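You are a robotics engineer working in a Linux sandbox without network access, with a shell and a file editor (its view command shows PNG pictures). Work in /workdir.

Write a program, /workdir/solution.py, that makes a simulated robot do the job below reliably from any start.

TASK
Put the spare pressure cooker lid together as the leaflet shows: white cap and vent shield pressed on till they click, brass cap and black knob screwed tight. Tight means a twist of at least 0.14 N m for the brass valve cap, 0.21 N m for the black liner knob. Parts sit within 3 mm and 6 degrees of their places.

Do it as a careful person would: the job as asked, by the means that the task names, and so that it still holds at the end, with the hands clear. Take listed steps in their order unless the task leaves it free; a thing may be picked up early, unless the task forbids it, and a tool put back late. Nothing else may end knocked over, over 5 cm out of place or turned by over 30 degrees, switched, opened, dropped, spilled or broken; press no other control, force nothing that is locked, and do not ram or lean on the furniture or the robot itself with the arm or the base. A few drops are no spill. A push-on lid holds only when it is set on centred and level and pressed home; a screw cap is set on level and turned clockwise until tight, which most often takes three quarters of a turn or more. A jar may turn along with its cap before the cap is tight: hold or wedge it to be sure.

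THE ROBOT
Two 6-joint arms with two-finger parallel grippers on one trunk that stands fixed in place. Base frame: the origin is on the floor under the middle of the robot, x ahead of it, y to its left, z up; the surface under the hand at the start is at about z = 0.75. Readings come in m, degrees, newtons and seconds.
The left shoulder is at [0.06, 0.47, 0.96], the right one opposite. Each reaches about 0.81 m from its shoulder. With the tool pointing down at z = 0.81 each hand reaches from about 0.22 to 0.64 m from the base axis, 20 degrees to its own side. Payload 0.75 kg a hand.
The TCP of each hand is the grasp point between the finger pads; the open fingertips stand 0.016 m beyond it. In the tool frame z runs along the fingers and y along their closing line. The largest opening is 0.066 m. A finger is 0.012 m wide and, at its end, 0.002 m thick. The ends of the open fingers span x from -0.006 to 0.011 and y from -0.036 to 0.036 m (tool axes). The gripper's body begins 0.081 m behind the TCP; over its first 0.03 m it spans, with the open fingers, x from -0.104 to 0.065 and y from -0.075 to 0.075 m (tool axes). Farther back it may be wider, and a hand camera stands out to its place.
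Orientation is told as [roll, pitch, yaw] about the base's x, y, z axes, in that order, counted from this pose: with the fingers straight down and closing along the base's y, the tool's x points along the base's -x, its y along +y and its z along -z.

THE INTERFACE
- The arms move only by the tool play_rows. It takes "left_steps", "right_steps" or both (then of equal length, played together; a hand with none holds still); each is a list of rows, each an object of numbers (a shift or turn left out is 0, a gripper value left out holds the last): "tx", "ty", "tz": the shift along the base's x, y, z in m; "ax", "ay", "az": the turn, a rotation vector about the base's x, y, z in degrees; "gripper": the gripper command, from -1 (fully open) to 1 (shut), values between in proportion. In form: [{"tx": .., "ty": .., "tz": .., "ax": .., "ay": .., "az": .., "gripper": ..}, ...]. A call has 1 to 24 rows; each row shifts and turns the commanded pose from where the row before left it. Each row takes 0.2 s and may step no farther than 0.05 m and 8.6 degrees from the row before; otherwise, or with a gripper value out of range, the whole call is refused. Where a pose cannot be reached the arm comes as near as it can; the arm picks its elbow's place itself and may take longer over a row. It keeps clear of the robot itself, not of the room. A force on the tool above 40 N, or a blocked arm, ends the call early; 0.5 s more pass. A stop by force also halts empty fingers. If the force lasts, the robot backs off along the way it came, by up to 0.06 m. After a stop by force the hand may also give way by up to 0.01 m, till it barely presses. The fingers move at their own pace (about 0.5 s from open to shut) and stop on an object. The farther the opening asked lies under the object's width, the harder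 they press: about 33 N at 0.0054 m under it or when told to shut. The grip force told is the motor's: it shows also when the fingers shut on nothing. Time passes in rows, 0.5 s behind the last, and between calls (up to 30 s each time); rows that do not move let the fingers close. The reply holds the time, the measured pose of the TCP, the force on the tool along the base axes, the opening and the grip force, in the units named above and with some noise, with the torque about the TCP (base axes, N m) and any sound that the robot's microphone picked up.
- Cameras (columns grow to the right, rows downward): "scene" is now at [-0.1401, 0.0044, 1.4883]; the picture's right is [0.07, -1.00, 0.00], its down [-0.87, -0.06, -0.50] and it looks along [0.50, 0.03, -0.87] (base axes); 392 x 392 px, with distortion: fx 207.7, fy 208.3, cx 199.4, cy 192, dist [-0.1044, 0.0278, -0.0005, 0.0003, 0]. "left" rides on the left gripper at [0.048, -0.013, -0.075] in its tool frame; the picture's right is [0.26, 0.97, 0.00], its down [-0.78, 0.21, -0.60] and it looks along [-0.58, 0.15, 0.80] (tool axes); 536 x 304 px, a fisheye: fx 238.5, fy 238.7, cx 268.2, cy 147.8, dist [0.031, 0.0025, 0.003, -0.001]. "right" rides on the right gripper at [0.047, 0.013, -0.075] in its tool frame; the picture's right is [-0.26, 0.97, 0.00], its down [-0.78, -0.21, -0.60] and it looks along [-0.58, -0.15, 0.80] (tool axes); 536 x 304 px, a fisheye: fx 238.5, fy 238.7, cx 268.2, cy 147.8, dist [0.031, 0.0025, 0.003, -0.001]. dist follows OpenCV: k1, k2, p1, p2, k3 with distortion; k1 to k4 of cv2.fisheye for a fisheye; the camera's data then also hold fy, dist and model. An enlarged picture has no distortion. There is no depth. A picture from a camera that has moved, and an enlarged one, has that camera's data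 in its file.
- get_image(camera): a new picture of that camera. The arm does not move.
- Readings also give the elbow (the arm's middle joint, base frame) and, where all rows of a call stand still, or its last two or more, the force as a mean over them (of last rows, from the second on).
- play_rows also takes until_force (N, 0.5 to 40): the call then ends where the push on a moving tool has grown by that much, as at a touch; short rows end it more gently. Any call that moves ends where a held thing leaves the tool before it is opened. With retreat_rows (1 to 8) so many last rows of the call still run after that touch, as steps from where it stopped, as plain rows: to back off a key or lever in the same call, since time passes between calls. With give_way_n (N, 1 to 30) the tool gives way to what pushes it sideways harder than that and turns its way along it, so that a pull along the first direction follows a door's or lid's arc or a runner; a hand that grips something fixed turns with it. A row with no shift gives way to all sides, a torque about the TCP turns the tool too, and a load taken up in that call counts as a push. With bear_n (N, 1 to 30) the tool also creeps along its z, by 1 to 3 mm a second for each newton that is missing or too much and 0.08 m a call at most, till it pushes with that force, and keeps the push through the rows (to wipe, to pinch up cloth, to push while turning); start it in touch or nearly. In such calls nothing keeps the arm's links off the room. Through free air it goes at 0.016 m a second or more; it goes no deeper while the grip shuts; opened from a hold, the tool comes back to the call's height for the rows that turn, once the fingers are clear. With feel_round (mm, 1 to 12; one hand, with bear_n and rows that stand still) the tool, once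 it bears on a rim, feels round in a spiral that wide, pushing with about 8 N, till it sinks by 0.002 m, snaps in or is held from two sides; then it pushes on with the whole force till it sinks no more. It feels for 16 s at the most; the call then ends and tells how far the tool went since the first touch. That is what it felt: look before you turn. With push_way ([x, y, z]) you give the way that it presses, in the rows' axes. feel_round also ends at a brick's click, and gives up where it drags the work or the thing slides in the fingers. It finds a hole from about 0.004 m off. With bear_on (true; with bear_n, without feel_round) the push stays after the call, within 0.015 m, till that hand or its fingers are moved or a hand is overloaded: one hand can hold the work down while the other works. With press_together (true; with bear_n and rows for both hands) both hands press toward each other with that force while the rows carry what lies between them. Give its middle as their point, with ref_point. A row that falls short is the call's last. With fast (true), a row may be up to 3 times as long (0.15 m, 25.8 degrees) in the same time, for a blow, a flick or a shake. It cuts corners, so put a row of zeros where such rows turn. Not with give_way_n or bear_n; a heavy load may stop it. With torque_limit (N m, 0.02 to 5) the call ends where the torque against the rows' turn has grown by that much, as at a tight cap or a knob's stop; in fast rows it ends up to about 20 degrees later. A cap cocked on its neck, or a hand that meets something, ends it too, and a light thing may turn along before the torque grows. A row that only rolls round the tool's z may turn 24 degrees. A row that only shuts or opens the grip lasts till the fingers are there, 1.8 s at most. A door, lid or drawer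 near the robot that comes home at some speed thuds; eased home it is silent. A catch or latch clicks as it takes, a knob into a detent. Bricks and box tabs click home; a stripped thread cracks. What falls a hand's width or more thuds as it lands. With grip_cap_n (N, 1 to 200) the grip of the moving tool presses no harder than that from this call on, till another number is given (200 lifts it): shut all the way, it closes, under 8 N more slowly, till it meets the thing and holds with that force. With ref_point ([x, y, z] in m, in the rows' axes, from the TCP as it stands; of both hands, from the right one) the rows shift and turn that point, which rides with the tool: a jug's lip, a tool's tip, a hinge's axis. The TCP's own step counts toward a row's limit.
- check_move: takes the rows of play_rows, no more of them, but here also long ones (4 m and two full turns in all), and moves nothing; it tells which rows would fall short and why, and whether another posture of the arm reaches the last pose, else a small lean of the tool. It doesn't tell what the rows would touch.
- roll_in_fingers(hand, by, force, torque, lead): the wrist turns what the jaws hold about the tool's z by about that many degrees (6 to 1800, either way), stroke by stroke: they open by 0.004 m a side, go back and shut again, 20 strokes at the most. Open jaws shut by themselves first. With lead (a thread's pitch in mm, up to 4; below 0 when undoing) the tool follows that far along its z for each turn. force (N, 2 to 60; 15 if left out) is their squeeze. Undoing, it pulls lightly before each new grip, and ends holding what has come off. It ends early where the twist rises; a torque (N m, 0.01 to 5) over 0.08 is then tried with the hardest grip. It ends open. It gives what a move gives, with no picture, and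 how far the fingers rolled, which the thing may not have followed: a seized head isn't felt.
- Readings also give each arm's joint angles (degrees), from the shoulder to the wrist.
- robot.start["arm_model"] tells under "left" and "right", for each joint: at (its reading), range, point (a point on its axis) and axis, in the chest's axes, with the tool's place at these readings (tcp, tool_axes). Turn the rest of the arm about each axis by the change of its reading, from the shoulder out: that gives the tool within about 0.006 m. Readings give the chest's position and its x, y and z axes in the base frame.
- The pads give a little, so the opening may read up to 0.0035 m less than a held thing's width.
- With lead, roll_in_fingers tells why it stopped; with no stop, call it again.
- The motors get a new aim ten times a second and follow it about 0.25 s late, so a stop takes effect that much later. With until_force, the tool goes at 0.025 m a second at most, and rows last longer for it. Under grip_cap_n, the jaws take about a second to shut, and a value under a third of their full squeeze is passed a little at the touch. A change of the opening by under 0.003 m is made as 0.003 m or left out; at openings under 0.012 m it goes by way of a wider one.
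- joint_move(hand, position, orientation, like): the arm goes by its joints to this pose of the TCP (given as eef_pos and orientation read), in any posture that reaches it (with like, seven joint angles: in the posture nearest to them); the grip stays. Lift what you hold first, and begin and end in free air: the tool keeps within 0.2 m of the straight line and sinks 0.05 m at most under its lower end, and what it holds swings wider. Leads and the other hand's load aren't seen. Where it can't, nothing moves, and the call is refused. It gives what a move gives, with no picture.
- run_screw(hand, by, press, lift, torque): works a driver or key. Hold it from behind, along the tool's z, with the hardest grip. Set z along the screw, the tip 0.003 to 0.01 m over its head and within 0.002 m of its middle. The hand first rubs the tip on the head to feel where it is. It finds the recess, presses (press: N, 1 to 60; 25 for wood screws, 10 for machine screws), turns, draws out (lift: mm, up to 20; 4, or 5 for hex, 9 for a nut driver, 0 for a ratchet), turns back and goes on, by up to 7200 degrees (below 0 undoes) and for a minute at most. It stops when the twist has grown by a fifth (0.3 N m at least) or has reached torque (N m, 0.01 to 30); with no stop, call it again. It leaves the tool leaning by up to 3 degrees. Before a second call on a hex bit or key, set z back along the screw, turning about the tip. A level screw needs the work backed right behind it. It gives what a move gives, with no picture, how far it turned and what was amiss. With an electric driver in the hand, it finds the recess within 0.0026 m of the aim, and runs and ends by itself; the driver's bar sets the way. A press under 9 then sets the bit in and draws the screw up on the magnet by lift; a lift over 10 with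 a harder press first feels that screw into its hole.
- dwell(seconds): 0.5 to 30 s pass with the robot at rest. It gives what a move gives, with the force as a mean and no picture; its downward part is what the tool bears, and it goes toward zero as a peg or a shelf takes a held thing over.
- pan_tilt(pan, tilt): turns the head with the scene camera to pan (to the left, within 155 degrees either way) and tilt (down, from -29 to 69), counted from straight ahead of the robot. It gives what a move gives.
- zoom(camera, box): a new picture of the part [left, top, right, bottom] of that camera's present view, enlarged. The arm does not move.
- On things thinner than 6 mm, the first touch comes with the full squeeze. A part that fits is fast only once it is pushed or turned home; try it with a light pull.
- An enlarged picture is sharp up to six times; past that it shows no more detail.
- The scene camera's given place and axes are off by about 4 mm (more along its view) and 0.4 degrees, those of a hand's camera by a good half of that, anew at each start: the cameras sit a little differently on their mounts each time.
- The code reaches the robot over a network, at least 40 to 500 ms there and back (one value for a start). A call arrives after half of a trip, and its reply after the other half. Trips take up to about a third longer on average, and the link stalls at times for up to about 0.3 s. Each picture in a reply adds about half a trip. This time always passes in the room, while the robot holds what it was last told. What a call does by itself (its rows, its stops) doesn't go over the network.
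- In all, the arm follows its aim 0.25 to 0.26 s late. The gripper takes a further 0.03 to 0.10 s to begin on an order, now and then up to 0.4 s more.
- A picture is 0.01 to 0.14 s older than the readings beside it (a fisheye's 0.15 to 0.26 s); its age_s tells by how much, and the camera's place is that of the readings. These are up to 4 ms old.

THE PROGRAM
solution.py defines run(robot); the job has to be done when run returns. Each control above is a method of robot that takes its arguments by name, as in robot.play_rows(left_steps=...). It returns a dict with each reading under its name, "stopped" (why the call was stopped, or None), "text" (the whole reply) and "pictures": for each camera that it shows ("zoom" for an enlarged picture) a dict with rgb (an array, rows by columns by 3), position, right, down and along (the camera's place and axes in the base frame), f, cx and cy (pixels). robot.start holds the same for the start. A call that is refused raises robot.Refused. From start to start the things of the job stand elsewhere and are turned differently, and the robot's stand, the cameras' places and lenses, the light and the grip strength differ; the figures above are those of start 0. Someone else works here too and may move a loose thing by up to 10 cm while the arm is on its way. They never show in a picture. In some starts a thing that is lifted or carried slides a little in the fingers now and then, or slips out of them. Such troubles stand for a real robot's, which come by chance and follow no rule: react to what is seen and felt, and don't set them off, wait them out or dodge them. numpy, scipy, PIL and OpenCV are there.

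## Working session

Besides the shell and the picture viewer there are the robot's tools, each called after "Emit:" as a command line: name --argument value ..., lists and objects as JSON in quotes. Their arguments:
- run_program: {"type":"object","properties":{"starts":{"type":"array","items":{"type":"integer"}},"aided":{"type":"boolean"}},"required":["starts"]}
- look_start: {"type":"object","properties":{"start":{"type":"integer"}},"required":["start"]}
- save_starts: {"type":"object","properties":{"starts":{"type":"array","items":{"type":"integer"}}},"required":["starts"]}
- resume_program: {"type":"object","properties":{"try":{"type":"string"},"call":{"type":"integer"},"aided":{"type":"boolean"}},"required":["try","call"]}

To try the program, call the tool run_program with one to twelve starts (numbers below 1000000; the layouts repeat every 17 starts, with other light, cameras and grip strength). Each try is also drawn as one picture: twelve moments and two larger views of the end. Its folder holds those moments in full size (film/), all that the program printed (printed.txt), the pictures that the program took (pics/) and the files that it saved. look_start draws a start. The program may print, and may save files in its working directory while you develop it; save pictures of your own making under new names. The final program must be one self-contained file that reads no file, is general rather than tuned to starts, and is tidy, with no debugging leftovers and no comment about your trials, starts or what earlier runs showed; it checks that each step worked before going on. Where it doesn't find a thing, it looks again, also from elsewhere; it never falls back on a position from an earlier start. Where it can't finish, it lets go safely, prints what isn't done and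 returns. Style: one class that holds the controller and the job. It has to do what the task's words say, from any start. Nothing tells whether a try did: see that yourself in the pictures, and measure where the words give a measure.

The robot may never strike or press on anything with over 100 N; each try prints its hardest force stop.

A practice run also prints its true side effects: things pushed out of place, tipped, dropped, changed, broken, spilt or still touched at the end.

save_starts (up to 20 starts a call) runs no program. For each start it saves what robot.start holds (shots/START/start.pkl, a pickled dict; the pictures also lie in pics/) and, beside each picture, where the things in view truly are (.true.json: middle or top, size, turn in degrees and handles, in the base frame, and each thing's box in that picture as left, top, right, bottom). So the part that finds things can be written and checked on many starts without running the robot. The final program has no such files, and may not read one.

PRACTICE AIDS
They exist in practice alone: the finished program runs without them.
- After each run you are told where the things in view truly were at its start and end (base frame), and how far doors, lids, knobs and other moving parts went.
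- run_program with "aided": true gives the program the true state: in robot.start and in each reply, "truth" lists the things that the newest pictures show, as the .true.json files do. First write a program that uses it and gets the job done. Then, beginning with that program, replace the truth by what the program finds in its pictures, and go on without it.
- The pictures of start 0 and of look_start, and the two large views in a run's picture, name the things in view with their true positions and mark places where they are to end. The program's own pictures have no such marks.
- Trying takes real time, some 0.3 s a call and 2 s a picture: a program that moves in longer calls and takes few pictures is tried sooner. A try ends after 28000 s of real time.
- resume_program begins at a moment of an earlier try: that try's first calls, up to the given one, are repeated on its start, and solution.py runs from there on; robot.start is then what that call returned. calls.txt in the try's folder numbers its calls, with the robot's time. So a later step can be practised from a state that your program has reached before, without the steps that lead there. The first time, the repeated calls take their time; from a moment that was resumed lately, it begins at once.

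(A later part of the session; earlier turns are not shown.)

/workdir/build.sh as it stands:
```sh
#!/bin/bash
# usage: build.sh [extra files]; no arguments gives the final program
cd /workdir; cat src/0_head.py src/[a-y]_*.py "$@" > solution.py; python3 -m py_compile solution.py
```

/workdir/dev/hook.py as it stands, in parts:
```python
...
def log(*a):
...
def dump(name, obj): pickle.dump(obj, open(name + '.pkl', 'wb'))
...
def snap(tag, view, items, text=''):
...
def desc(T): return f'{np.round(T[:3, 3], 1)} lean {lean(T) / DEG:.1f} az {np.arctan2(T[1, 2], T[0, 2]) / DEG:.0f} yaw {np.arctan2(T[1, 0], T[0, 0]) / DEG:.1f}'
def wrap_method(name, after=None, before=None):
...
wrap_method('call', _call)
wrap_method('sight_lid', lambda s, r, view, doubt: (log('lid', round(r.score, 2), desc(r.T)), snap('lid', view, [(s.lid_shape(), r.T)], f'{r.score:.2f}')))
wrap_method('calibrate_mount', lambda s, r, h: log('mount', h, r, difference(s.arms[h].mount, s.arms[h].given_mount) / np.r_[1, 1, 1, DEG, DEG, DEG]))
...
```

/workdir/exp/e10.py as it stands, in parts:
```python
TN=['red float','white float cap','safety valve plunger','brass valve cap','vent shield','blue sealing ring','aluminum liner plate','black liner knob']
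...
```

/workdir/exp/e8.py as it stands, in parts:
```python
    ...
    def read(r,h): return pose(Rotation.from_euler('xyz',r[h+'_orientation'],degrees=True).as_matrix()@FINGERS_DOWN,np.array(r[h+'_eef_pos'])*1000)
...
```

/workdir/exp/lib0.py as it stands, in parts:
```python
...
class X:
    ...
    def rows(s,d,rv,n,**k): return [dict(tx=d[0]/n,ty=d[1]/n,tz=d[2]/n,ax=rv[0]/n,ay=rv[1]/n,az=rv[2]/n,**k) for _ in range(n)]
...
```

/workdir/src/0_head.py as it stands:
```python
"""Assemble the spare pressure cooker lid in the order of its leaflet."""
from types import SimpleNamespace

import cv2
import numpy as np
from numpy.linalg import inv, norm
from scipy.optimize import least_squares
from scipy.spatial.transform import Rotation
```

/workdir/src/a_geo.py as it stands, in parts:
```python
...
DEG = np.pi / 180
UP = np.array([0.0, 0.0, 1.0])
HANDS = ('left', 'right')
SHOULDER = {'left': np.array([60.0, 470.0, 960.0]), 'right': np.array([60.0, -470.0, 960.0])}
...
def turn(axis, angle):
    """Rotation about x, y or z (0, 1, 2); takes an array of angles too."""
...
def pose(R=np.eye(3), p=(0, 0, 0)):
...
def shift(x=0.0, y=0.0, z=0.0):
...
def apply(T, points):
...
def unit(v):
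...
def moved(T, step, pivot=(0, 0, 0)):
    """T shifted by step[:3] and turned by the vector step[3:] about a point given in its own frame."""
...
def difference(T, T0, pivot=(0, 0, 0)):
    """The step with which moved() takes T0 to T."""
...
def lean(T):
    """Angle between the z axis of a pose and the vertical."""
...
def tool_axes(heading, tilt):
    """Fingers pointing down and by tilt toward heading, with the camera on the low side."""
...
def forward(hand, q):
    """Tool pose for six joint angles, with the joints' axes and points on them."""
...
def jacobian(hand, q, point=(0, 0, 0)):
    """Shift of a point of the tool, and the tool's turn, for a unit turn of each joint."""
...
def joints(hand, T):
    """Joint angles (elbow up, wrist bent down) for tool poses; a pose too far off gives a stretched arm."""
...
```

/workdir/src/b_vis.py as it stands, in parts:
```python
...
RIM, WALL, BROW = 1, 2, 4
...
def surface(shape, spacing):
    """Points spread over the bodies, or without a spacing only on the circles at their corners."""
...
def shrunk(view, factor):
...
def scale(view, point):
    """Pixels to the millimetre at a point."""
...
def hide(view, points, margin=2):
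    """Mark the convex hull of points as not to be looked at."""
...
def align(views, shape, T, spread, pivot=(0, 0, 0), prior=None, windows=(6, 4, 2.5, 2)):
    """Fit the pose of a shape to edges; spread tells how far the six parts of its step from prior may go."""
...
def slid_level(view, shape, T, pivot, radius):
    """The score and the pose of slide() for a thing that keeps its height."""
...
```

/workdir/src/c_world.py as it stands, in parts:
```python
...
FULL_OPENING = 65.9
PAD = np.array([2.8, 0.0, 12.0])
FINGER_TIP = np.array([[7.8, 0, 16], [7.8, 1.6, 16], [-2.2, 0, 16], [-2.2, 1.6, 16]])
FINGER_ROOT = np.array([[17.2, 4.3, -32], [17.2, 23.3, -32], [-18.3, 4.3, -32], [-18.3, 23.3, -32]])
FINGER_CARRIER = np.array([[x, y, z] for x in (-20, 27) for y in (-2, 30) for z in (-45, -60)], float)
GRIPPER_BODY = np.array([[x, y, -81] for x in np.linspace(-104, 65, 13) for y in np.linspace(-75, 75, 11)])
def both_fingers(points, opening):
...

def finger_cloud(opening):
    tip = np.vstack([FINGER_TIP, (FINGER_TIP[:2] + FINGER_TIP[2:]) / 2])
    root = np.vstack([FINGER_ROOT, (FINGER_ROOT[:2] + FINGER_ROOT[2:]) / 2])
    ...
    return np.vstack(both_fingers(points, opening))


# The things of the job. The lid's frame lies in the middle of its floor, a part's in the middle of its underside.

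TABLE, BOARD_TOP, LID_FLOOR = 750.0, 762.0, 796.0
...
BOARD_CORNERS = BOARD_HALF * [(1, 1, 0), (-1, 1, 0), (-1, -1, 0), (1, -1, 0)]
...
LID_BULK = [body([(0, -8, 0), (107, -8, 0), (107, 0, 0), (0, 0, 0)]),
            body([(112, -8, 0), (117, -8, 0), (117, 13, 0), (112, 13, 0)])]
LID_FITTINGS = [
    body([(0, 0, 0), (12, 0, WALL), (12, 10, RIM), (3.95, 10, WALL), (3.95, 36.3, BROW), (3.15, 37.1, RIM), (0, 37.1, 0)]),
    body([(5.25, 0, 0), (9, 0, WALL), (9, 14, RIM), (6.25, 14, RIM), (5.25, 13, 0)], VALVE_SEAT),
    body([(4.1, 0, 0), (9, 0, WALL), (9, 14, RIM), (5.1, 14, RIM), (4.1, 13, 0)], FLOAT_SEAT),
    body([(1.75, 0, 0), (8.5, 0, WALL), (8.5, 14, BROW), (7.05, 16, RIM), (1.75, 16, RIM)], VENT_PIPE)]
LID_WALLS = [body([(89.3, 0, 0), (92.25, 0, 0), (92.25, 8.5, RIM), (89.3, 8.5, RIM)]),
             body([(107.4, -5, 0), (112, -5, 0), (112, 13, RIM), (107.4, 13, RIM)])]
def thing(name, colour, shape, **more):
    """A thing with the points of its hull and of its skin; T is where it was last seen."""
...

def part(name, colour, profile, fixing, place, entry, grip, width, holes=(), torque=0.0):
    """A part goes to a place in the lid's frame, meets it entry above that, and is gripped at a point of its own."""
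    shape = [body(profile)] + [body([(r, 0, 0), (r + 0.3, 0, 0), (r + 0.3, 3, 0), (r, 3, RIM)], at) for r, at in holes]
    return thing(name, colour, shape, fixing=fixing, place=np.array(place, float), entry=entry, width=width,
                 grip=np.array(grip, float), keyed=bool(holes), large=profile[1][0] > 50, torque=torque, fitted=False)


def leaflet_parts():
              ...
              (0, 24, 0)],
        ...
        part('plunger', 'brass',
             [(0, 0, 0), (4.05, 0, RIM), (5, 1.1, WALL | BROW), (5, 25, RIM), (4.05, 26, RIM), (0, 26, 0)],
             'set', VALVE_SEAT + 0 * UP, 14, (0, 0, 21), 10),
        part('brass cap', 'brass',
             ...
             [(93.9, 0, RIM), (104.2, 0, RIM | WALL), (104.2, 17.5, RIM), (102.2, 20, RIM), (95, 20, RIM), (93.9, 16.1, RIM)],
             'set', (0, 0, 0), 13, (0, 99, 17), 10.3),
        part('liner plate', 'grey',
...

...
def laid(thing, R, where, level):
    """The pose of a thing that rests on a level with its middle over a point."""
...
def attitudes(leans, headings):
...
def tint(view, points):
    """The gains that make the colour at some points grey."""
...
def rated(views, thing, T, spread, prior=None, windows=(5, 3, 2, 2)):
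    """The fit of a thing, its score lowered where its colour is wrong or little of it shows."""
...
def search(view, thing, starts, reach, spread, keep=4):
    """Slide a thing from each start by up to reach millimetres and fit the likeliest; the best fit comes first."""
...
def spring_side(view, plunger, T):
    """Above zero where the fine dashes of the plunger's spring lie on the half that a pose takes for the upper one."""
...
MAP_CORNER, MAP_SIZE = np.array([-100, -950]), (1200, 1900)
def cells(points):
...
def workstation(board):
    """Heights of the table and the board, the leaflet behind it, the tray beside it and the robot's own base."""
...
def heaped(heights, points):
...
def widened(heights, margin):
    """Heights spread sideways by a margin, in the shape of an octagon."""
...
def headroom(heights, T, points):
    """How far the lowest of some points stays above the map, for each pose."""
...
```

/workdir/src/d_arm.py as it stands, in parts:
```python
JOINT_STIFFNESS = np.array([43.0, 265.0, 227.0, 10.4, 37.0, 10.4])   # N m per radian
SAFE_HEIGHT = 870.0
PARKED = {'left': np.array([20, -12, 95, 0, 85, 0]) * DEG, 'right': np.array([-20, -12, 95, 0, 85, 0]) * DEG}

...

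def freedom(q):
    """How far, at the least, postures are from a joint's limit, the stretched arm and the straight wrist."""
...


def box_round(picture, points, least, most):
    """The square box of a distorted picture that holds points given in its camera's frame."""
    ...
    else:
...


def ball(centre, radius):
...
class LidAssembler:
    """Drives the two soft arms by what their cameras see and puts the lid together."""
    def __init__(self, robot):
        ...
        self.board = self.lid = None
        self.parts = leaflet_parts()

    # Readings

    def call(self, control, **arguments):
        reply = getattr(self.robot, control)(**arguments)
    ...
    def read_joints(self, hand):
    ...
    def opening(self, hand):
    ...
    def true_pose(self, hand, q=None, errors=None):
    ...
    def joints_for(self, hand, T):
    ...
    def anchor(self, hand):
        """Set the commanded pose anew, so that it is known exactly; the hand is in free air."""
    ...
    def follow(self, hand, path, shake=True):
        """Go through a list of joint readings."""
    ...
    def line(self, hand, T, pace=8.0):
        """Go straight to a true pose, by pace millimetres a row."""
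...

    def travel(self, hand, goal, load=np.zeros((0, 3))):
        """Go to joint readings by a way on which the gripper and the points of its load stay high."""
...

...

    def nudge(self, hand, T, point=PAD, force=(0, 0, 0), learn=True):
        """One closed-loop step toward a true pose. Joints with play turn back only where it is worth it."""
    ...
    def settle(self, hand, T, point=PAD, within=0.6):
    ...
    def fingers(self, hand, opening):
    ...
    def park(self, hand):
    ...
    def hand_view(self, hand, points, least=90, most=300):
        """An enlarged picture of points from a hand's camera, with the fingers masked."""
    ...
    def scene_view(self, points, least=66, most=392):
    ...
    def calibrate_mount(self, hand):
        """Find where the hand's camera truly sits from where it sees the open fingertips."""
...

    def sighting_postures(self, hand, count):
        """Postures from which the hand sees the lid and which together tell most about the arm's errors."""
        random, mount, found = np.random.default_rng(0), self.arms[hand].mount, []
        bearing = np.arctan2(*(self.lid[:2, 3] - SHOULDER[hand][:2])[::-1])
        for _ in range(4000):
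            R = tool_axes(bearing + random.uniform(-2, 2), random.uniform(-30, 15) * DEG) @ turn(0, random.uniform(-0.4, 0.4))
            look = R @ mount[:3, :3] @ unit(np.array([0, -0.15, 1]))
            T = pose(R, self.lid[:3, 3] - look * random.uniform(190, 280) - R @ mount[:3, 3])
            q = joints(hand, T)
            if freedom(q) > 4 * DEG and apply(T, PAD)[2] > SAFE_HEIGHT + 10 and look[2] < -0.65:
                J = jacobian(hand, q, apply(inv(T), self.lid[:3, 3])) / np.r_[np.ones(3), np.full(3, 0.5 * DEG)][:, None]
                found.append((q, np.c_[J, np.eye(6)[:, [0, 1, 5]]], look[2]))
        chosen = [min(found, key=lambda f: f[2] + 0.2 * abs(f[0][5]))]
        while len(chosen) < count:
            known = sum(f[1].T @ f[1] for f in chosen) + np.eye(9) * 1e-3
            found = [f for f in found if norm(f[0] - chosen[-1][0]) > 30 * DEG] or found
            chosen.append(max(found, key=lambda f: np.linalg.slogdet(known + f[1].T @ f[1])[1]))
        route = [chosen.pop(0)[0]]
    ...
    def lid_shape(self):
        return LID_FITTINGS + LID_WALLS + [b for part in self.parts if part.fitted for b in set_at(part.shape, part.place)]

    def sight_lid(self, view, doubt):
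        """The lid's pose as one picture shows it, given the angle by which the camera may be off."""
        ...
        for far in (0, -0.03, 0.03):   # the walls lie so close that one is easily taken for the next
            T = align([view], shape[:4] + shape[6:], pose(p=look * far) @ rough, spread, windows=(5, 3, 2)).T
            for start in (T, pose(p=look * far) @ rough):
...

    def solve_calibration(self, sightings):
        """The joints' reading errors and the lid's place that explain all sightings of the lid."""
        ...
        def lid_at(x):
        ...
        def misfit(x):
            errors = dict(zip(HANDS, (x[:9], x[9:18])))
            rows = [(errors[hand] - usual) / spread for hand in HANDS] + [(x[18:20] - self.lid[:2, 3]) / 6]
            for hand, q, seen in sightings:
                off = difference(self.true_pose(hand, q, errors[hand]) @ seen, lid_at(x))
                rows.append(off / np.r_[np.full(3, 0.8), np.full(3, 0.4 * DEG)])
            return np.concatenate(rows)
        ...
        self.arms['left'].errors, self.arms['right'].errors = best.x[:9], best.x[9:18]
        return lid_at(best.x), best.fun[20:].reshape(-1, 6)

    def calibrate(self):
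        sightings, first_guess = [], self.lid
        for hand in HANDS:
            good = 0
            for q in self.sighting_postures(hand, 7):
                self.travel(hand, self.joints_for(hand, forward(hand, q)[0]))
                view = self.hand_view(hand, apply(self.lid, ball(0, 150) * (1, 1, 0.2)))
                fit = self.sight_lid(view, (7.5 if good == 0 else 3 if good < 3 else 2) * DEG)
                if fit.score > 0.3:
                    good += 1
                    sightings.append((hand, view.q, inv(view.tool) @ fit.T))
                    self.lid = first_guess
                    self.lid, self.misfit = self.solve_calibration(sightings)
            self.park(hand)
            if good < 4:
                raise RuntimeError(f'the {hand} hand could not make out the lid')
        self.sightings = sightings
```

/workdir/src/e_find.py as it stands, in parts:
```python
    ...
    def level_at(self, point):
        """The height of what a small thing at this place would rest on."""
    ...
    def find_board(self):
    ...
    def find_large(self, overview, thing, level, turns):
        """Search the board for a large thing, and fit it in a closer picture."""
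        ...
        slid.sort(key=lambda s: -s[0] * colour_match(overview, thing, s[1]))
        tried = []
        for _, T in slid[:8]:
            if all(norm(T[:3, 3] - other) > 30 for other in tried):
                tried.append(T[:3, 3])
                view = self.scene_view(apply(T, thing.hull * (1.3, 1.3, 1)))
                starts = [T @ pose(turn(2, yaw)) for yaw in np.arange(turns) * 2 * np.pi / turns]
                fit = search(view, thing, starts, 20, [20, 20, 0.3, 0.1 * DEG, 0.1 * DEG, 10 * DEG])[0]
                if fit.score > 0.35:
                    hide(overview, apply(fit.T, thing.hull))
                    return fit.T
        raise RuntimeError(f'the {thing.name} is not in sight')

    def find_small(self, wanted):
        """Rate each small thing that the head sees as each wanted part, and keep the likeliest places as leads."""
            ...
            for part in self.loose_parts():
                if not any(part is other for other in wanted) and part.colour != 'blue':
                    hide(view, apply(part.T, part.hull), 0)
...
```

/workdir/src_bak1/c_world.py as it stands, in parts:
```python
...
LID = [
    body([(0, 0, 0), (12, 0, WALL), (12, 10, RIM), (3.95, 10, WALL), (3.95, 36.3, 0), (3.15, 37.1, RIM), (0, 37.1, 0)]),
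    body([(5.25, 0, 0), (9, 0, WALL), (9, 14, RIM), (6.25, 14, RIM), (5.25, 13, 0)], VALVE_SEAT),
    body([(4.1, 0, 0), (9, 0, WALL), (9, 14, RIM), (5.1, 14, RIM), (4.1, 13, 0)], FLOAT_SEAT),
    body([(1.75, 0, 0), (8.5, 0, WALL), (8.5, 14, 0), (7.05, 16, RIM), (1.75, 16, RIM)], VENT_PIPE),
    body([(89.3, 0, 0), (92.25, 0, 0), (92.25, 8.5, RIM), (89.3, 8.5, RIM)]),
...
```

View /workdir/tmp/a.png

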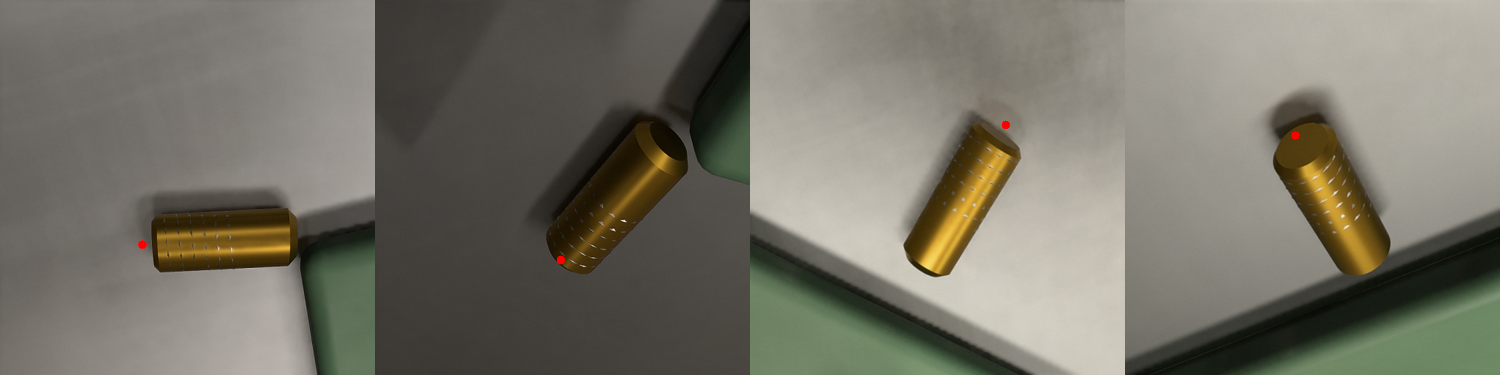

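```bash
cd /workdir; python3 - <<'E'
s=open('src/c_world.py').read()
s=s.replace("(4.05, 0, RIM), (5, 1.1, WALL | BROW)","(3.6, 0, RIM), (5, 1.7, WALL | BROW)").replace("14, (0, 0, 21), 10)","14, (0, 0, 21.5), 10)")
a=s.index("def finger_cloud"); b=s.index("# The things of the job")
s=s[:a]+'''def finger_cloud(opening, shares):
    """Points on cuts through both fingers, at shares of the way from tip to root."""
    cuts = [FINGER_TIP + share * (FINGER_ROOT - FINGER_TIP) for share in shares]
    points = np.vstack([np.linspace(cut[k], cut[k + 2], 4) for cut in cuts for k in (0, 1)])
    return np.vstack(both_fingers(points, opening))


def fingertips(opening):
    return finger_cloud(opening, (0, 0.1, 0.2, 0.32, 0.45))


def behind_fingertips(opening):
    return np.vstack([finger_cloud(opening, (0.6, 0.8, 1)), *both_fingers(FINGER_CARRIER, opening), GRIPPER_BODY])


'''+s[b:]
s=s.replace("""    return thing(name, colour, shape, fixing=fixing, place=np.array(place, float), entry=entry, width=width,
                 grip=np.array(grip, float), keyed=bool(holes), large=profile[1][0] > 50, torque=torque, fitted=False)""",
"""    return thing(name, colour, shape, fixing=fixing, place=np.array(place, float), entry=entry, width=width,
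                 grip=np.array(grip, float), keyed=bool(holes), large=profile[1][0] > 50, torque=torque, drop=drop,
                 fitted=False, leads=[], failed_grasps=[])""").replace("holes=(), torque=0.0):","holes=(), torque=0.0, drop=0.0):")
s=s.replace("'set', (0, 0, 0), 13, (0, 99, 17), 10.3)","'set', (0, 0, 0), 13, (0, 99, 15), 10.3, drop=5)")
open('src/c_world.py','w').write(s)

s=open('src/d_arm.py').read()
a=s.index("def freedom"); b=s.index("def box_round")
s=s[:a]+s[b:]
s=s.replace("SAFE_HEIGHT = 870.0\n","TRAVEL_ROOM = 20.0\n")
s=s.replace("        self.parts = leaflet_parts()\n","        self.parts = leaflet_parts()\n        self.held = None\n        self.bare_heights = np.full(MAP_SIZE, 850, np.float32)\n        self.maps = {30: self.bare_heights}\n")
a=s.index("    def travel"); b=s.index("    def nudge")
s=s[:a]+'''    def travel(self, hand, goal):
        """Go to joint readings by a way on which the gripper and what it holds stay above everything."""
        cloud = [fingertips(self.opening(hand)), behind_fingertips(self.opening(hand))]
        if self.held and self.held.hand == hand:
            cloud.append(apply(inv(self.held.grasp), self.held.part.hull))
        start = self.read_joints(hand)
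        count = int((np.abs(goal - start) / (np.array([3, 3.5, 4.5, 7, 7, 8]) * DEG)).max()) + 2
        tools = np.array([self.true_pose(hand, q) for q in np.linspace(start, goal, count)])
        rises = maximum_filter1d(np.maximum(TRAVEL_ROOM - headroom(self.maps[30], tools, np.vstack(cloud)), 0), 5)
        up, down = (np.linspace(0, rise, int(np.ceil(rise / 15)) + 1) for rise in rises[[0, -1]])
        path = [shift(z=z) @ tools[0] for z in up[1:]] + [shift(z=z) @ T for z, T in zip(rises, tools)]
        path += [shift(z=z) @ tools[-1] for z in np.r_[down, down[-1]][::-1]]
        self.follow(hand, [self.joints_for(hand, T) for T in path])

    def go(self, hand, T):
        """Bring a hand to a true pose, with the other one out of its way."""
        self.park(HANDS[hand == 'left'])
        self.travel(hand, self.joints_for(hand, T))

'''+s[b:]
a=s.index("    def sighting_postures"); b=s.index("        chosen = [min(found")
s=s[:a]+'''    def sighting_postures(self, hand, count):
        """Postures from which the hand sees the lid and which together tell most about the arm's errors."""
        random, mount = np.random.default_rng(0), self.arms[hand].mount
        bearing = np.arctan2(*(self.lid[:2, 3] - SHOULDER[hand][:2])[::-1])
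        heading, tilt, roll, far = random.uniform((-2, -0.5, -0.5, 190), (2, 0.4, 0.5, 320), (20000, 4)).T
        R = tool_axes(bearing + heading, tilt) @ turn(0, roll)
        look = R @ mount[:3, :3] @ unit(np.array([0, -0.15, 1]))
        tools = pose(R, self.lid[:3, 3] - look * far[:, None] - R @ mount[:3, 3])
        usable = np.flatnonzero((freedom(joints(hand, tools)) > 4 * DEG) & (look[:, 2] < -0.55))
        cloud = np.vstack([fingertips(FULL_OPENING), behind_fingertips(FULL_OPENING)])
        usable = usable[headroom(self.maps[30], tools[usable], cloud) > 45]
        found = []
        for k in sorted(usable, key=lambda k: max(look[k, 2], -0.7) + max(far[k], 270) / 600)[:600]:
            q = joints(hand, tools[k])
            J = jacobian(hand, q, apply(inv(tools[k]), self.lid[:3, 3])) / np.r_[np.ones(3), np.full(3, 0.5 * DEG)][:, None]
            found.append((q, np.c_[J, np.eye(6)[:, [0, 1, 5]]], look[k, 2]))
'''+s[b:]
s=s.replace("align([view], shape[:4] + shape[6:],","align([view], LID_FITTINGS,")
a=s.index("    def calibrate(self)")
s=s[:a]+'''    def calibrate(self):
        """Let each hand look at the lid from several postures, to learn how its readings differ from the truth."""
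        sightings, first_guess = [], self.lid
        for hand, side in zip(HANDS, (1, -1)):
            for y in (150, 50, 250):
                self.go(hand, pose(tool_axes(-side * 60 * DEG, 0), (260, side * y, 900)))
                self.gains[hand] = np.ones(3)
                if self.calibrate_mount(hand):
                    break
            views = []
            for q in self.sighting_postures(hand, 7):
                self.go(hand, forward(hand, q)[0])
                view = self.hand_view(hand, apply(self.lid, ball(0, 150) * (1, 1, 0.2)))
                fit = self.sight_lid(view, (7.5 if not views else 3 if len(views) < 3 else 2) * DEG)
                if fit.score > 0.3:
                    views.append(view)
                    sightings.append(SimpleNamespace(hand=hand, view=view, score=fit.score, T=inv(view.tool) @ fit.T))
                    self.lid = self.solve_calibration(sightings, first_guess)
            if len(views) < 4:
                raise RuntimeError(f'the {hand} hand could not make out the lid')
            for seen in sightings[-len(views):]:   # an early fit may have caught the wrong edges
                tool = self.true_pose(hand, seen.view.q)
                seen.view.T = tool @ self.arms[hand].mount
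                fit = align([seen.view], self.lid_shape(), self.lid, [30] * 3 + [5 * DEG] * 3, windows=(5, 3, 2, 2))
                if fit.score > seen.score:
                    seen.score, seen.T = fit.score, inv(tool) @ fit.T
            self.lid = self.solve_calibration(sightings, first_guess)
            floor = apply(self.lid, [(r * np.cos(a), r * np.sin(a), 0) for r in (25, 80) for a in range(44)])
            self.gains[hand] = np.median([tint(view, floor) for view in views], 0)
        self.scene_fix = pose(p=self.lid[:3, 3] - first_guess[:3, 3])
'''
s=s.replace("def solve_calibration(self, sightings):","def solve_calibration(self, sightings, first_guess):").replace("(x[18:20] - self.lid[:2, 3]) / 6]","(x[18:20] - first_guess[:2, 3]) / 6]")
s=s.replace("""            for hand, q, seen in sightings:
                off = difference(self.true_pose(hand, q, errors[hand]) @ seen, lid_at(x))
                rows.append(off / np.r_[np.full(3, 0.8), np.full(3, 0.4 * DEG)])""","""            for seen in sightings:
                off = difference(self.true_pose(seen.hand, seen.view.q, errors[seen.hand]) @ seen.T, lid_at(x))
                rows.append(off / np.r_[np.full(3, 0.8), np.full(3, 0.4 * DEG)] / (1 if seen.score > 0.48 else 4))""")
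s=s.replace("return lid_at(best.x), best.fun[20:].reshape(-1, 6)","return lid_at(best.x)")
open('src/d_arm.py','w').write(s)
s=open('src/0_head.py').read()
s=s.replace("from scipy.optimize","from scipy.ndimage import maximum_filter1d\nfrom scipy.optimize")
open('src/0_head.py','w').write(s)
E
cat > src/c_zplan.py <<'E'


# Choosing grasps

SPINS = np.arange(48) * 7.5 * DEG
LEAST_GAP = 2.8


def freedom(q):
    """How far, at the least, postures are from a joint's limit, the stretched arm and the straight wrist."""
    low, high = np.array([-150, -60, 33, -140, 20, -160]) * DEG, np.array([150, 65, 140, 140, 118, 160]) * DEG
    return np.minimum(q - low, high - q).min(-1)


def awkwardness(hand, tools):
    """The cost of the postures for tool poses; infinite where the hand cannot be there and a little above."""
    q = joints(hand, tools)
    room = np.minimum(freedom(q), freedom(joints(hand, shift(z=30) @ tools)))
    cost = 1.5 * np.clip(1 - room / (30 * DEG), 0, 1) ** 2 + 0.06 * (q[..., 3] ** 2 + q[..., 5] ** 2)
    return np.where(room > 1 * DEG, cost, np.inf)


def crampedness(maps, tools, opening):
    """The cost of tool poses for coming close to things; infinite where the gripper would touch."""
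    tips, rest = fingertips(opening), behind_fingertips(opening)
    room = headroom(maps[9], tools, rest)
    cost = 0.5 * (headroom(maps[4], tools, tips) < 0.5) + np.clip(1 - room / 25, 0, 1)
    return np.where((headroom(maps[1], tools, tips) > 0.5) & (room > 3), cost, np.inf)


def grasps(part):
    """The pitches of the kinds of grasp, and the tool's poses in the part's frame by kind and by spin."""
    pitch = (np.arange(-50, 51, 5) if part.large else np.arange(-140, 141, 5)) * DEG
    R = tool_axes(0, pitch)
    if part.grip[1]:
        R, pitch = np.vstack([R, tool_axes(np.pi, pitch)]), np.r_[pitch, pitch]
    sin, cos = np.abs(np.sin(pitch)), np.abs(np.cos(pitch))
    # A thin part that lies flat is taken with the very tips, and one that stands on its head further from that end.
    short = np.maximum(4 * sin + 5 * cos + 1.4 - part.width / 2, 0) / np.maximum(sin, 0.6) * (sin > 0.6) * (not part.large)
    lower = max(part.grip[2] + 8 - part.height, 0) * (np.abs(pitch) > 100 * DEG)
    at = part.grip - lower[:, None] * UP - R @ PAD - short[:, None] * R[:, :, 2]
    return pitch, pose(turn(2, SPINS)) @ pose(R, at)[:, None]


def grasp_costs(maps, part, T):
    """The cost of each grasp of a part at a pose, by hand, kind and spin."""
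    tools = T @ grasps(part)[1]
    costs = np.full((2,) + tools.shape[:2], np.inf)
    sloping = np.abs(tools[..., 2, 1])
    usable = (tools[..., 2, 2] < -0.45) & (sloping < 0.4)
    for cost, hand in zip(costs, HANDS):
        cost[usable] = awkwardness(hand, tools[usable]) + 20 * sloping[usable] ** 2
    usable = np.isfinite(costs).any(0)
    if usable.any():
        costs[:, usable] += crampedness(maps, tools[usable], part.width + 2 * LEAST_GAP)
    return costs


def widest_opening(maps, part, tool):
    for gap in (8, 6, 4):
        if headroom(maps[4], tool, fingertips(part.width + 2 * gap)) > 0:
            return part.width + 2 * gap
    return part.width + 2 * LEAST_GAP


def backed_off(tool, distance):
    """The tool drawn back, midway between straight up and along its fingers."""
    return pose(p=unit(UP - tool[:3, 2]) * distance) @ tool


def squared_up(part, T):
    """The pose spun about the part's own axis till its x points down, and put exactly on the level it is near."""
    if not part.large and 10 * DEG < lean(T) < 170 * DEG:
        T = T @ pose(turn(2, np.arctan2(-T[2, 1], -T[2, 0])))
    gaps = apply(T, part.hull)[:, 2].min() - np.array([TABLE, BOARD_TOP, LID_FLOOR])
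    gap = gaps[np.abs(gaps).argmin()]
    return shift(z=-gap * (abs(gap) < 5)) @ T
E
python3 - <<'E'
s=open('/workdir/src/e_find.py').read()
s=s.replace('''        tried = []
        for _, T in slid[:8]:
            if all(norm(T[:3, 3] - other) > 30 for other in tried):
                tried.append(T[:3, 3])
                view = self.scene_view(apply(T, thing.hull * (1.3, 1.3, 1)))
                starts = [T @ pose(turn(2, yaw)) for yaw in np.arange(turns) * 2 * np.pi / turns]
                fit = search(view, thing, starts, 20, [20, 20, 0.3, 0.1 * DEG, 0.1 * DEG, 10 * DEG])[0]
                if fit.score > 0.35:
                    hide(overview, apply(fit.T, thing.hull))
                    return fit.T
        raise RuntimeError(f'the {thing.name} is not in sight')
''','''        fits = []
        for _, T in slid[:6]:
            if all(norm(T[:3, 3] - fit.T[:3, 3]) > 40 and fit.score < 0.45 for fit in fits):
                view = self.scene_view(apply(T, thing.hull * (1.3, 1.3, 1)))
                starts = [T @ pose(turn(2, yaw)) for yaw in np.arange(turns) * 2 * np.pi / turns]
                fits.append(search(view, thing, starts, 20, [20, 20, 2, 0.1 * DEG, 0.1 * DEG, 10 * DEG])[0])
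        best = max(fits, key=lambda fit: fit.score)
        if best.score < 0.25:
            raise RuntimeError(f'the {thing.name} is not in sight')
        hide(overview, apply(best.T, thing.hull))
        return laid(thing, best.T[:3, :3], best.T[:3, 3], level)
''')
s+='''
    def place_of(self, part):
        return self.lid @ pose(p=part.place) if part.fitted else part.T

    def map_heights(self, without=None):
        """Draw the maps of heights anew, each widened by its margin, leaving out one part."""
        points = [apply(self.lid, LID_SKIN)] + [apply(squared_up(part, self.place_of(part)), part.skin)
                                                for part in self.parts if part is not without and part.T is not None]
        heights = heaped(self.bare_heights, np.vstack(points))
        self.maps = {margin: widened(heights, margin) for margin in (1, 4, 9)}
        self.maps[30] = np.maximum(widened(self.maps[9], 21), BOARD_TOP + 30)

    def look_at(self, point, back, others=()):
        """Bring a hand's camera to see a point that far beyond its pads, from another side than in other views."""
        R = tool_axes(*np.meshgrid(SPINS[::2], np.arange(-10, 41, 10) * DEG)).reshape(-1, 3, 3)
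        tools, costs = pose(R, point - R @ (PAD + back * UP)), []
        sight_line = np.linspace(PAD + back * UP, self.arms['left'].mount[:3, 3], 20)[4:]
        cloud = np.vstack([fingertips(FULL_OPENING), behind_fingertips(FULL_OPENING)])
        for hand in HANDS:
            eyes = unit(apply(tools, self.arms[hand].mount[:3, 3]) - point)
            costs.append(awkwardness(hand, tools) + 3 * (np.arccos(eyes[:, 2]) - 40 * DEG) ** 2
                         + 0.002 * norm(self.true_pose(hand)[:3, 3] - point)
                         + 5 * (headroom(self.maps[9], tools, sight_line) < 0)
                         + np.where(headroom(self.maps[30], tools, cloud) > 0, 0, 2)
                         + np.where(headroom(self.maps[9], tools, cloud) > 8, 0, np.inf)
                         + sum(4 * np.maximum(eyes @ unit(view.T[:3, 3] - point) - 0.6, 0) for view in others))
        if not np.isfinite(np.min(costs)):
            return self.look_at(point, back + 30, others) if back < 250 else None
        side, k = np.unravel_index(np.argmin(costs), (2, len(tools)))
        self.go(HANDS[side], tools[k])
        return HANDS[side]

    def inspect(self, part, lead):
        """Look closely for a part near a pose, from more sides if it is unclear; true if it is there."""
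        centre, views, found = apply(lead, part.middle), [], []
        while len(views) < 3:
            hand = self.look_at(centre, 110 if part.large else 55, views)
            if hand is None:
                return False
            view = self.hand_view(hand, ball(centre, part.radius + 32))
            views.append(view)
            levels = {self.level_at(at) for at in ball(centre, 1 if part.large else 18)}
            ways = attitudes((0,), 1) if part.large else attitudes((0, 90, 180), 18) + attitudes((28, 152), 8)
            ways = [turn(2, yaw) for yaw in SPINS] if part.keyed else ways
            tilt = 1.5 * DEG if part.large else 6 * DEG
            starts = [laid(part, R, centre, level) for R in ways for level in levels]
            fits = search(view, part, starts, 22, [20, 20, 4, tilt, tilt, 10 * DEG], 6)
            fits += [rated([shrunk(view, 5 / scale(view, centre))], part, T, [4, 4, 3, tilt, tilt, 5 * DEG], windows=(9, 6, 4, 2, 2))
                     for T in found]
            best = max(fits, key=lambda fit: fit.score)
            rival = max([fit.score for fit in fits if fit.T[:3, 2] @ best.T[:3, 2] < 0.9], default=0)
            if part.name == 'plunger':
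                rival = max([fit.score for fit in fits if abs(fit.T[:3, 2] @ best.T[:3, 2]) < 0.9], default=0)
            agreed = any(abs(T[:3, 2] @ best.T[:3, 2]) > 0.95 if part.name == 'plunger' else T[:3, 2] @ best.T[:3, 2] > 0.95
                         for T in found)
            if best.score > (0.42 if agreed else max(0.58, rival + 0.08)):
                part.T = best.T
                if part.name == 'plunger' and spring_side(view, part, best.T) < 0:
                    part.T = best.T @ pose(turn(0, np.pi), 2 * part.middle)
                return True
            if best.score < 0.25:
                return False
            found.append(best.T)
            centre = apply(best.T, part.middle)
        return False

    def locate(self, part):
        """Find a part with a hand's camera: where it was last seen, else where the head finds a lead."""
        for attempt in range(4):
            leads = [part.T] * (attempt == 0 and part.T is not None) + [fit.T for fit in part.leads[:3]]
            part.leads, tried = [], []
            for lead in leads:
                if all(norm(apply(lead, part.middle) - other) > 20 for other in tried):
                    tried.append(apply(lead, part.middle))
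                    self.map_heights()
                    if self.inspect(part, lead):
                        return
            part.T = None
            for hand in HANDS:
                self.park(hand)
            if part.large:
                part.leads = [SimpleNamespace(T=self.find_large(self.scene_view(apply(self.board, BOARD_CORNERS * 1.2)),
                                                                part, BOARD_TOP, 36 if part.keyed else 1))]
            else:
                self.find_small([part])
        raise RuntimeError(f'the {part.name} is not to be found')

    def survey(self):
        """Find the board, the lid and all parts, and calibrate the arms on the way."""
        for hand in HANDS:
            self.anchor(hand)
            self.park(hand)
        self.call('pan_tilt', pan=0, tilt=48)
        self.lenses['scene'] = self.call('get_image', camera='scene')['pictures']['scene']
        overview = self.find_board()
        ring, plate = (part for part in self.parts if part.large)
        ring.T = self.find_large(overview, ring, BOARD_TOP, 1)
        self.lid = self.find_large(overview, LID, LID_FLOOR + LID.hull[:, 2].min(), 36)
        plate.T = self.find_large(overview, plate, BOARD_TOP, 36)
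        small = [part for part in self.parts if not part.large]
        self.find_small(small)
        self.bare_heights = workstation(self.board)
        self.map_heights()
        self.calibrate()
        self.board = self.scene_fix @ self.board
        self.bare_heights = workstation(self.board)
        for part in self.parts:
            for fit in part.leads:
                fit.T = self.scene_fix @ fit.T
            part.T = self.scene_fix @ part.T if part.large else part.leads[0].T if part.leads else None
        for part in sorted(small, key=lambda part: 0 if part.T is None else part.T[1, 3]):
            self.locate(part)
'''
s=s.replace("if not any(part is other for other in wanted) and part.colour != 'blue':","if part.T is not None and part.colour != 'blue':")
open('/workdir/src/e_find.py','w').write(s)
s=open('/workdir/src/c_world.py').read()
s=s.replace('''def part(name''','''LID = thing('lid', 'grey', LID_FITTINGS + LID_WALLS)
LID_SKIN = surface(LID.shape + LID_BULK, 0.8)


def part(name''')
open('/workdir/src/c_world.py','w').write(s)
s=open('/workdir/src/d_arm.py').read()
s=s.replace("return LID_FITTINGS + LID_WALLS + [b","return LID.shape + [b")
open('/workdir/src/d_arm.py','w').write(s)
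E
cat > src/f_handle.py <<'E'

    # Taking and putting

    def stages(self, part):
        """Free poses on the table or the board at which a part can be put down and gripped anew."""
        ways = [turn(2, yaw) for yaw in SPINS[::4]] if part.keyed else [np.eye(3)]
        ways += attitudes((90,), 12) if lean(part.T) > 60 * DEG and not part.large else []
        places = [(x, y) for x in ((275, 500) if part.large else (255, 320)) for y in range(-360, 361, 60 if part.large else 90)]
        poses = []
        for at in np.array(places + [part.T[:2, 3]] * part.large, float):
            level = self.level_at(at)
            round_it = [at + (part.radius + (0 if part.large else 20)) * share * np.array([np.cos(a), np.sin(a)])
                        for a in SPINS for share in np.linspace(0, 1, 12)]
            heights = self.maps[9][cells(np.array(round_it))]
            if heights.max() < level + 1 and level < LID_FLOOR and (heights > level - 1).mean() > 0.8:
                poses += [laid(part, R, at, level) for R in ways]
        return poses

    def plan(self, part):
        """The first move of the cheapest way to the part's place: the hand, the grasp, the part's next pose, and if last."""
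        self.map_heights(without=part)
        pitch, holds = grasps(part)
        poses = [squared_up(part, part.T), self.lid @ pose(p=part.place + part.drop * UP)]
        costs = [grasp_costs(self.maps, part, T) for T in poses]
        for hand, failed in part.failed_grasps:
            likeness = ((poses[0] @ holds)[..., :3, :3] * failed[:3, :3]).sum((-1, -2))
            costs[0][HANDS.index(hand)] += 1.5 * (likeness > 2.7)
        costs[1] += np.where(pitch > -1 * DEG, ((pitch - 25 * DEG) / (30 * DEG)) ** 2, 0.7 if part.large else np.inf)[:, None]

        def brief(cost):
            return cost if part.keyed else cost.min(-1, keepdims=True)

        if not (brief(costs[0]) + brief(costs[1])).min() < 1.5:
            stages = self.stages(part)
            poses += stages
            costs += [grasp_costs(self.maps, part, T) for T in stages]
        table = np.array([brief(cost).ravel() for cost in costs])
        onward = np.array([1.5 + (row + table).min(1) for row in table])
        to_go = np.where(np.arange(len(poses)) == 1, 0, np.inf)
        for _ in range(3):
            to_go[2:] = (onward[2:] + to_go).min(1, initial=np.inf)
        goal = int(np.argmin(onward[0] + to_go))
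        if not np.isfinite(onward[0, goal] + to_go[goal]):
            raise RuntimeError(f'no hand can bring the {part.name} to its place')
        side, kind, spin = np.unravel_index(np.argmin(table[0] + table[goal]), brief(costs[0]).shape)
        spins = (spin, spin) if part.keyed else (costs[0][side, kind].argmin(), costs[goal][side, kind].argmin())
        own_turn = pose(inv(part.T[:3, :3]) @ poses[0][:3, :3])
        grasp = own_turn @ holds[kind, spins[0]]
        return HANDS[side], grasp, poses[goal] @ holds[kind, spins[1]] @ inv(grasp), goal == 1

    def refit_loose(self, hand, part):
        """Look once more at a part that the hand is about to take."""
        view = self.hand_view(hand, ball(apply(part.T, part.middle), part.radius + 14))
        spread = [4, 4, 3] + [(0.7 if part.large else 1.5) * DEG] * 2 + [6 * DEG]
        fit = search(view, part, [part.T], 5, spread)[0]
        if fit.score < 0.35:
            raise RuntimeError(f'the {part.name} is no longer where it was')
        part.T = fit.T

    def refit_held(self, view, doubt):
        """See how the part sits in the fingers; they centre it, but it may slide and swing between them."""
        part, known = self.held.part, inv(self.held.grasp)
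        local = SimpleNamespace(**{**vars(view), 'T': inv(view.tool) @ view.T})
        local = shrunk(local, 6 / scale(local, PAD))
        spread = [doubt, 0.4, doubt, 1.5 * DEG, 3 * doubt * DEG, 1.5 * DEG]
        starts = [moved(known, np.r_[x, 0, z, 0, swung * DEG, 0], part.grip)
                  for x, z, swung in [(0, 0, 0), (2, 0, 0), (-2, 0, 0), (0, 2, 0), (0, -2, 0), (0, 4, 0), (0, 0, 8), (0, 0, -8)]]
        fits = [align([local], part.shape, T, spread, apply(self.held.grasp, PAD), known, (8, 5, 3, 2, 2)) for T in starts]
        fit = max(fits, key=lambda fit: fit.score)
        if fit.score < 0.25:
            raise RuntimeError(f'the {part.name} does not show between the fingers')
        self.held.grasp = inv(fit.T)
        return fit

    def held_view(self):
        held = self.held
        return self.hand_view(held.hand, apply(self.true_pose(held.hand) @ inv(held.grasp), held.part.hull * 1.25))

    def refit_lid(self, hand):
        view = self.hand_view(hand, apply(self.lid, ball(0, 110) * (1, 1, 0.2)))
        if self.held:
            T, part = view.tool @ inv(self.held.grasp), self.held.part
            if part.grip[1]:
                for sector in np.array_split(np.argsort(np.arctan2(part.hull[:, 1], part.hull[:, 0])), 24):
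                    hide(view, apply(T, part.hull[sector]), 6)
            else:
                hide(view, apply(T, part.hull), 4)
        spread = [8, 8, 4, 1 * DEG, 1 * DEG, 5 * DEG]
        small = shrunk(view, 1.2 / scale(view, self.lid[:3, 3]))
        starts = [self.lid, align([small], self.lid_shape(), self.lid, spread, windows=(8, 5, 3)).T,
                  slid_level(small, self.lid_shape(), self.lid, (0, 0, 0), 10)[1]]
        fit = max((align([view], self.lid_shape(), T, spread, prior=self.lid, windows=(5, 3, 2, 2)) for T in starts),
                  key=lambda fit: fit.score)
        if fit.score < 0.35:
            raise RuntimeError('the lid is not where it was')
        self.lid = fit.T
        return view, fit

    def grip(self, part, hand):
        width = self.fingers(hand, 0)
        if not part.width - 5 < width < part.width + 2:
            raise RuntimeError(f'the fingers shut to {width:.1f} mm on the {part.name}')

    def take(self, part, hand, grasp):
        self.map_heights(without=part)
        self.fingers(hand, widest_opening(self.maps, part, squared_up(part, part.T) @ grasp))
        self.map_heights()
        self.go(hand, backed_off(part.T @ grasp, 32))
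        self.refit_loose(hand, part)
        self.line(hand, backed_off(part.T @ grasp, 12), 5)
        self.refit_loose(hand, part)
        part.failed_grasps.append((hand, part.T @ grasp))
        self.settle(hand, backed_off(part.T @ grasp, 10), within=1.5)
        self.line(hand, part.T @ grasp, 3)
        if norm(self.settle(hand, part.T @ grasp)[:3]) > 2.5:
            raise RuntimeError(f'the fingers do not get round the {part.name}')
        self.grip(part, hand)
        step = difference(inv(part.T) @ self.true_pose(hand), grasp, PAD)
        closing = grasp[:3, 1]
        slid = moved(grasp, np.r_[step[:3] - closing * (step[:3] @ closing), closing * (step[3:] @ closing)], PAD)
        self.held = SimpleNamespace(hand=hand, part=part, grasp=slid)
        self.line(hand, shift(z=15) @ self.true_pose(hand), 4)
        self.refit_held(self.held_view(), 1.5)
        part.failed_grasps.pop()
        self.map_heights(without=part)

    def let_go(self):
        held, self.held = self.held, None
        tool = self.true_pose(held.hand)
        held.part.T = tool @ inv(held.grasp)
        self.fingers(held.hand, widest_opening(self.maps, held.part, tool))
        self.line(held.hand, backed_off(self.true_pose(held.hand), 28), 5)

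    def put_down(self, T):
        """Set the held part down at a pose on the table or the board."""
        hand, part = self.held.hand, self.held.part
        self.go(hand, shift(z=12) @ T @ self.held.grasp)
        self.refit_held(self.held_view(), 1.5)
        foot = apply(inv(self.held.grasp), part.middle)
        self.line(hand, shift(z=3) @ T @ self.held.grasp, 3)
        self.settle(hand, shift(z=3) @ T @ self.held.grasp, foot, 1.2)
        for depth in (0, 1.5, 2.5):
            if self.nudge(hand, shift(z=-depth) @ T @ self.held.grasp, foot, learn=False)[2] < -1.3 and depth:
                break
        self.let_go()

    def line_up(self, seat):
        """Bring the held part just over its seat, a pose in the lid's frame, by looking at both."""
        hand, part = self.held.hand, self.held.part
        self.go(hand, self.lid @ shift(z=part.entry + 10) @ seat @ self.held.grasp)
        for height in (4, 2):
            self.refit_held(self.held_view(), 1.5)
            self.refit_lid(hand)
            target = self.lid @ shift(z=part.entry + height) @ seat @ self.held.grasp
            self.line(hand, target, 3) if height > 2 else None
            self.settle(hand, target, inv(self.held.grasp)[:3, 3], 1.0 if height > 2 else 0.4)

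    def lower(self, seat, depth, force=0.0):
        """One step toward a height over the seat; returns the height that the part has reached."""
        held = self.held
        error = self.nudge(held.hand, self.lid @ shift(z=depth) @ seat @ held.grasp, inv(held.grasp)[:3, 3],
                           -force * UP, learn=False)
        return depth - error[2]
E
python3 - <<'E'
s=open('/workdir/dev/hook.py').read()
a=s.index("wrap_method('sight_lid'")
s=s[:a]+'''TN=dict(zip(['red float','white cap','plunger','brass cap','vent shield','sealing ring','liner plate','black knob'],['red float','white float cap','safety valve plunger','brass valve cap','vent shield','blue sealing ring','aluminum liner plate','black liner knob']))
DU = np.r_[1, 1, 1, DEG, DEG, DEG]
def truth_pose(name):
    t = _S.truth[TN.get(name, name)]; return np.array(t['centre']) * 1000, t
def tr(name):
    if TN.get(name, name) not in _S.truth: return ''
    c, t = truth_pose(name); return f'(truth {c} tilt {t["tilt"]} yaw {t["yaw"]} @{t["n"]})'
def _view(s, r, *a, **k): _S.view = r
wrap_method('hand_view', _view)
wrap_method('sight_lid', lambda s, r, view, doubt: log('lid', round(r.score, 2), desc(r.T)) if r.score < .5 else 0)
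wrap_method('calibrate_mount', lambda s, r, h: log('mount', h, r) if not r else 0)
wrap_method('calibrate', lambda s, r: log('calib', desc(s.lid), tr('spare cooker lid'), *[s.arms[h].errors / DEG for h in HANDS], s.gains))
wrap_method('find_small', lambda s, r, wanted, *a: log('leads', [(p.name, [(round(float(f.score), 2), apply(f.T, p.middle).round()) for f in p.leads[:2]]) for p in wanted]))
wrap_method('inspect', lambda s, r, p, lead: (log('inspect', p.name, r, *((apply(p.T, p.middle).round(1), f'lean {lean(p.T)/DEG:.1f}') if r else ()), tr(p.name)), snap('insp', _S.view, [(p.shape, p.T if r else lead)], p.name)))
def _plan(s, r, p):
    h, g, T, last = r
    log('PLAN', p.name, h, 'last' if last else 'stage', f'pitch {np.arctan2(np.hypot(*g[:2, 2]), -g[2, 2]) / DEG * -np.sign(g[2, 0]):.0f}', 'q pick', (joints(h, p.T @ g) / DEG).round(), 'put', (joints(h, T @ g) / DEG).round(), desc(T))
wrap_method('plan', _plan)
def _pre(s, *a, **k): _S.old = SimpleNamespace(lid=s.lid, grasp=s.held.grasp if s.held else None)
wrap_method('refit_loose', lambda s, r, h, p: (log(' loose', difference(p.T, _S.oldT, p.middle) / DU), snap('loose', _S.view, [(p.shape, p.T)], p.name)), lambda s, h, p: setattr(_S, 'oldT', p.T))
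wrap_method('refit_held', lambda s, r, v, *a: (log(f' held {r.score:.2f}', difference(r.T, inv(_S.old.grasp), s.held.part.grip) / DU), snap('held', v, [(s.held.part.shape, v.tool @ r.T)], f'{r.score:.2f}')), _pre)
wrap_method('refit_lid', lambda s, r, *a, **k: (log(f' lidfit {r[1].score:.2f}', difference(s.lid, _S.old.lid) / DU), snap('lid', r[0], [(s.lid_shape(), s.lid)], f'{r[1].score:.2f}')), _pre)
wrap_method('settle', lambda s, r, h, *a, **k: log(f' settle {_S.n - _S.n0}x', r / DU), lambda s, *a, **k: setattr(_S, 'n0', _S.n))
wrap_method('fingers', lambda s, r, h, o: log(f' fingers {o:.1f} -> {r:.1f} F {s.readings[h + "_grip_force"]}'))
def forces(s, h): return f'F {np.array(s.readings[h + "_contact_force"])} M {np.array(s.readings[h + "_moment"])}'
def _lower(s, r, seat, depth, force=0):
    h = s.held.hand; log(f' lower to {depth:.1f} push {force:.0f} -> {r:.1f}', (difference(s.true_pose(h) @ inv(s.held.grasp), s.lid @ seat) / DU).round(1), forces(s, h))
wrap_method('lower', _lower)
'''
open('/workdir/dev/hook.py','w').write(s)
E
cat > exp/e11.py <<'E'
def run(robot):
    j=LidAssembler(robot); _S.job=j
    for t in robot.start['truth']: _S.truth[t['name']]=t
    try:
        j.survey(); log('time',time.time()-_S.t0); dump('state',{k:v for k,v in vars(j).items() if k not in ('robot','maps','readings','bare_heights')})
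        for p in j.parts[:1]:
            while True:
                j.locate(p)
                h,g,T,last=j.plan(p); j.take(p,h,g)
                if last: break
                j.put_down(T)
            seat=inv(j.lid)@T; j.line_up(seat)
            for d in np.r_[np.arange(p.entry-1,-4,-2.5)]: j.lower(seat,d)
            j.let_go(); j.refit_lid(h); log(tr(p.name),tr('spare cooker lid'))
    except Exception: log(traceback.format_exc())
E
./build.sh dev/hook.py exp/e11.py
```

```text
(no output)
```

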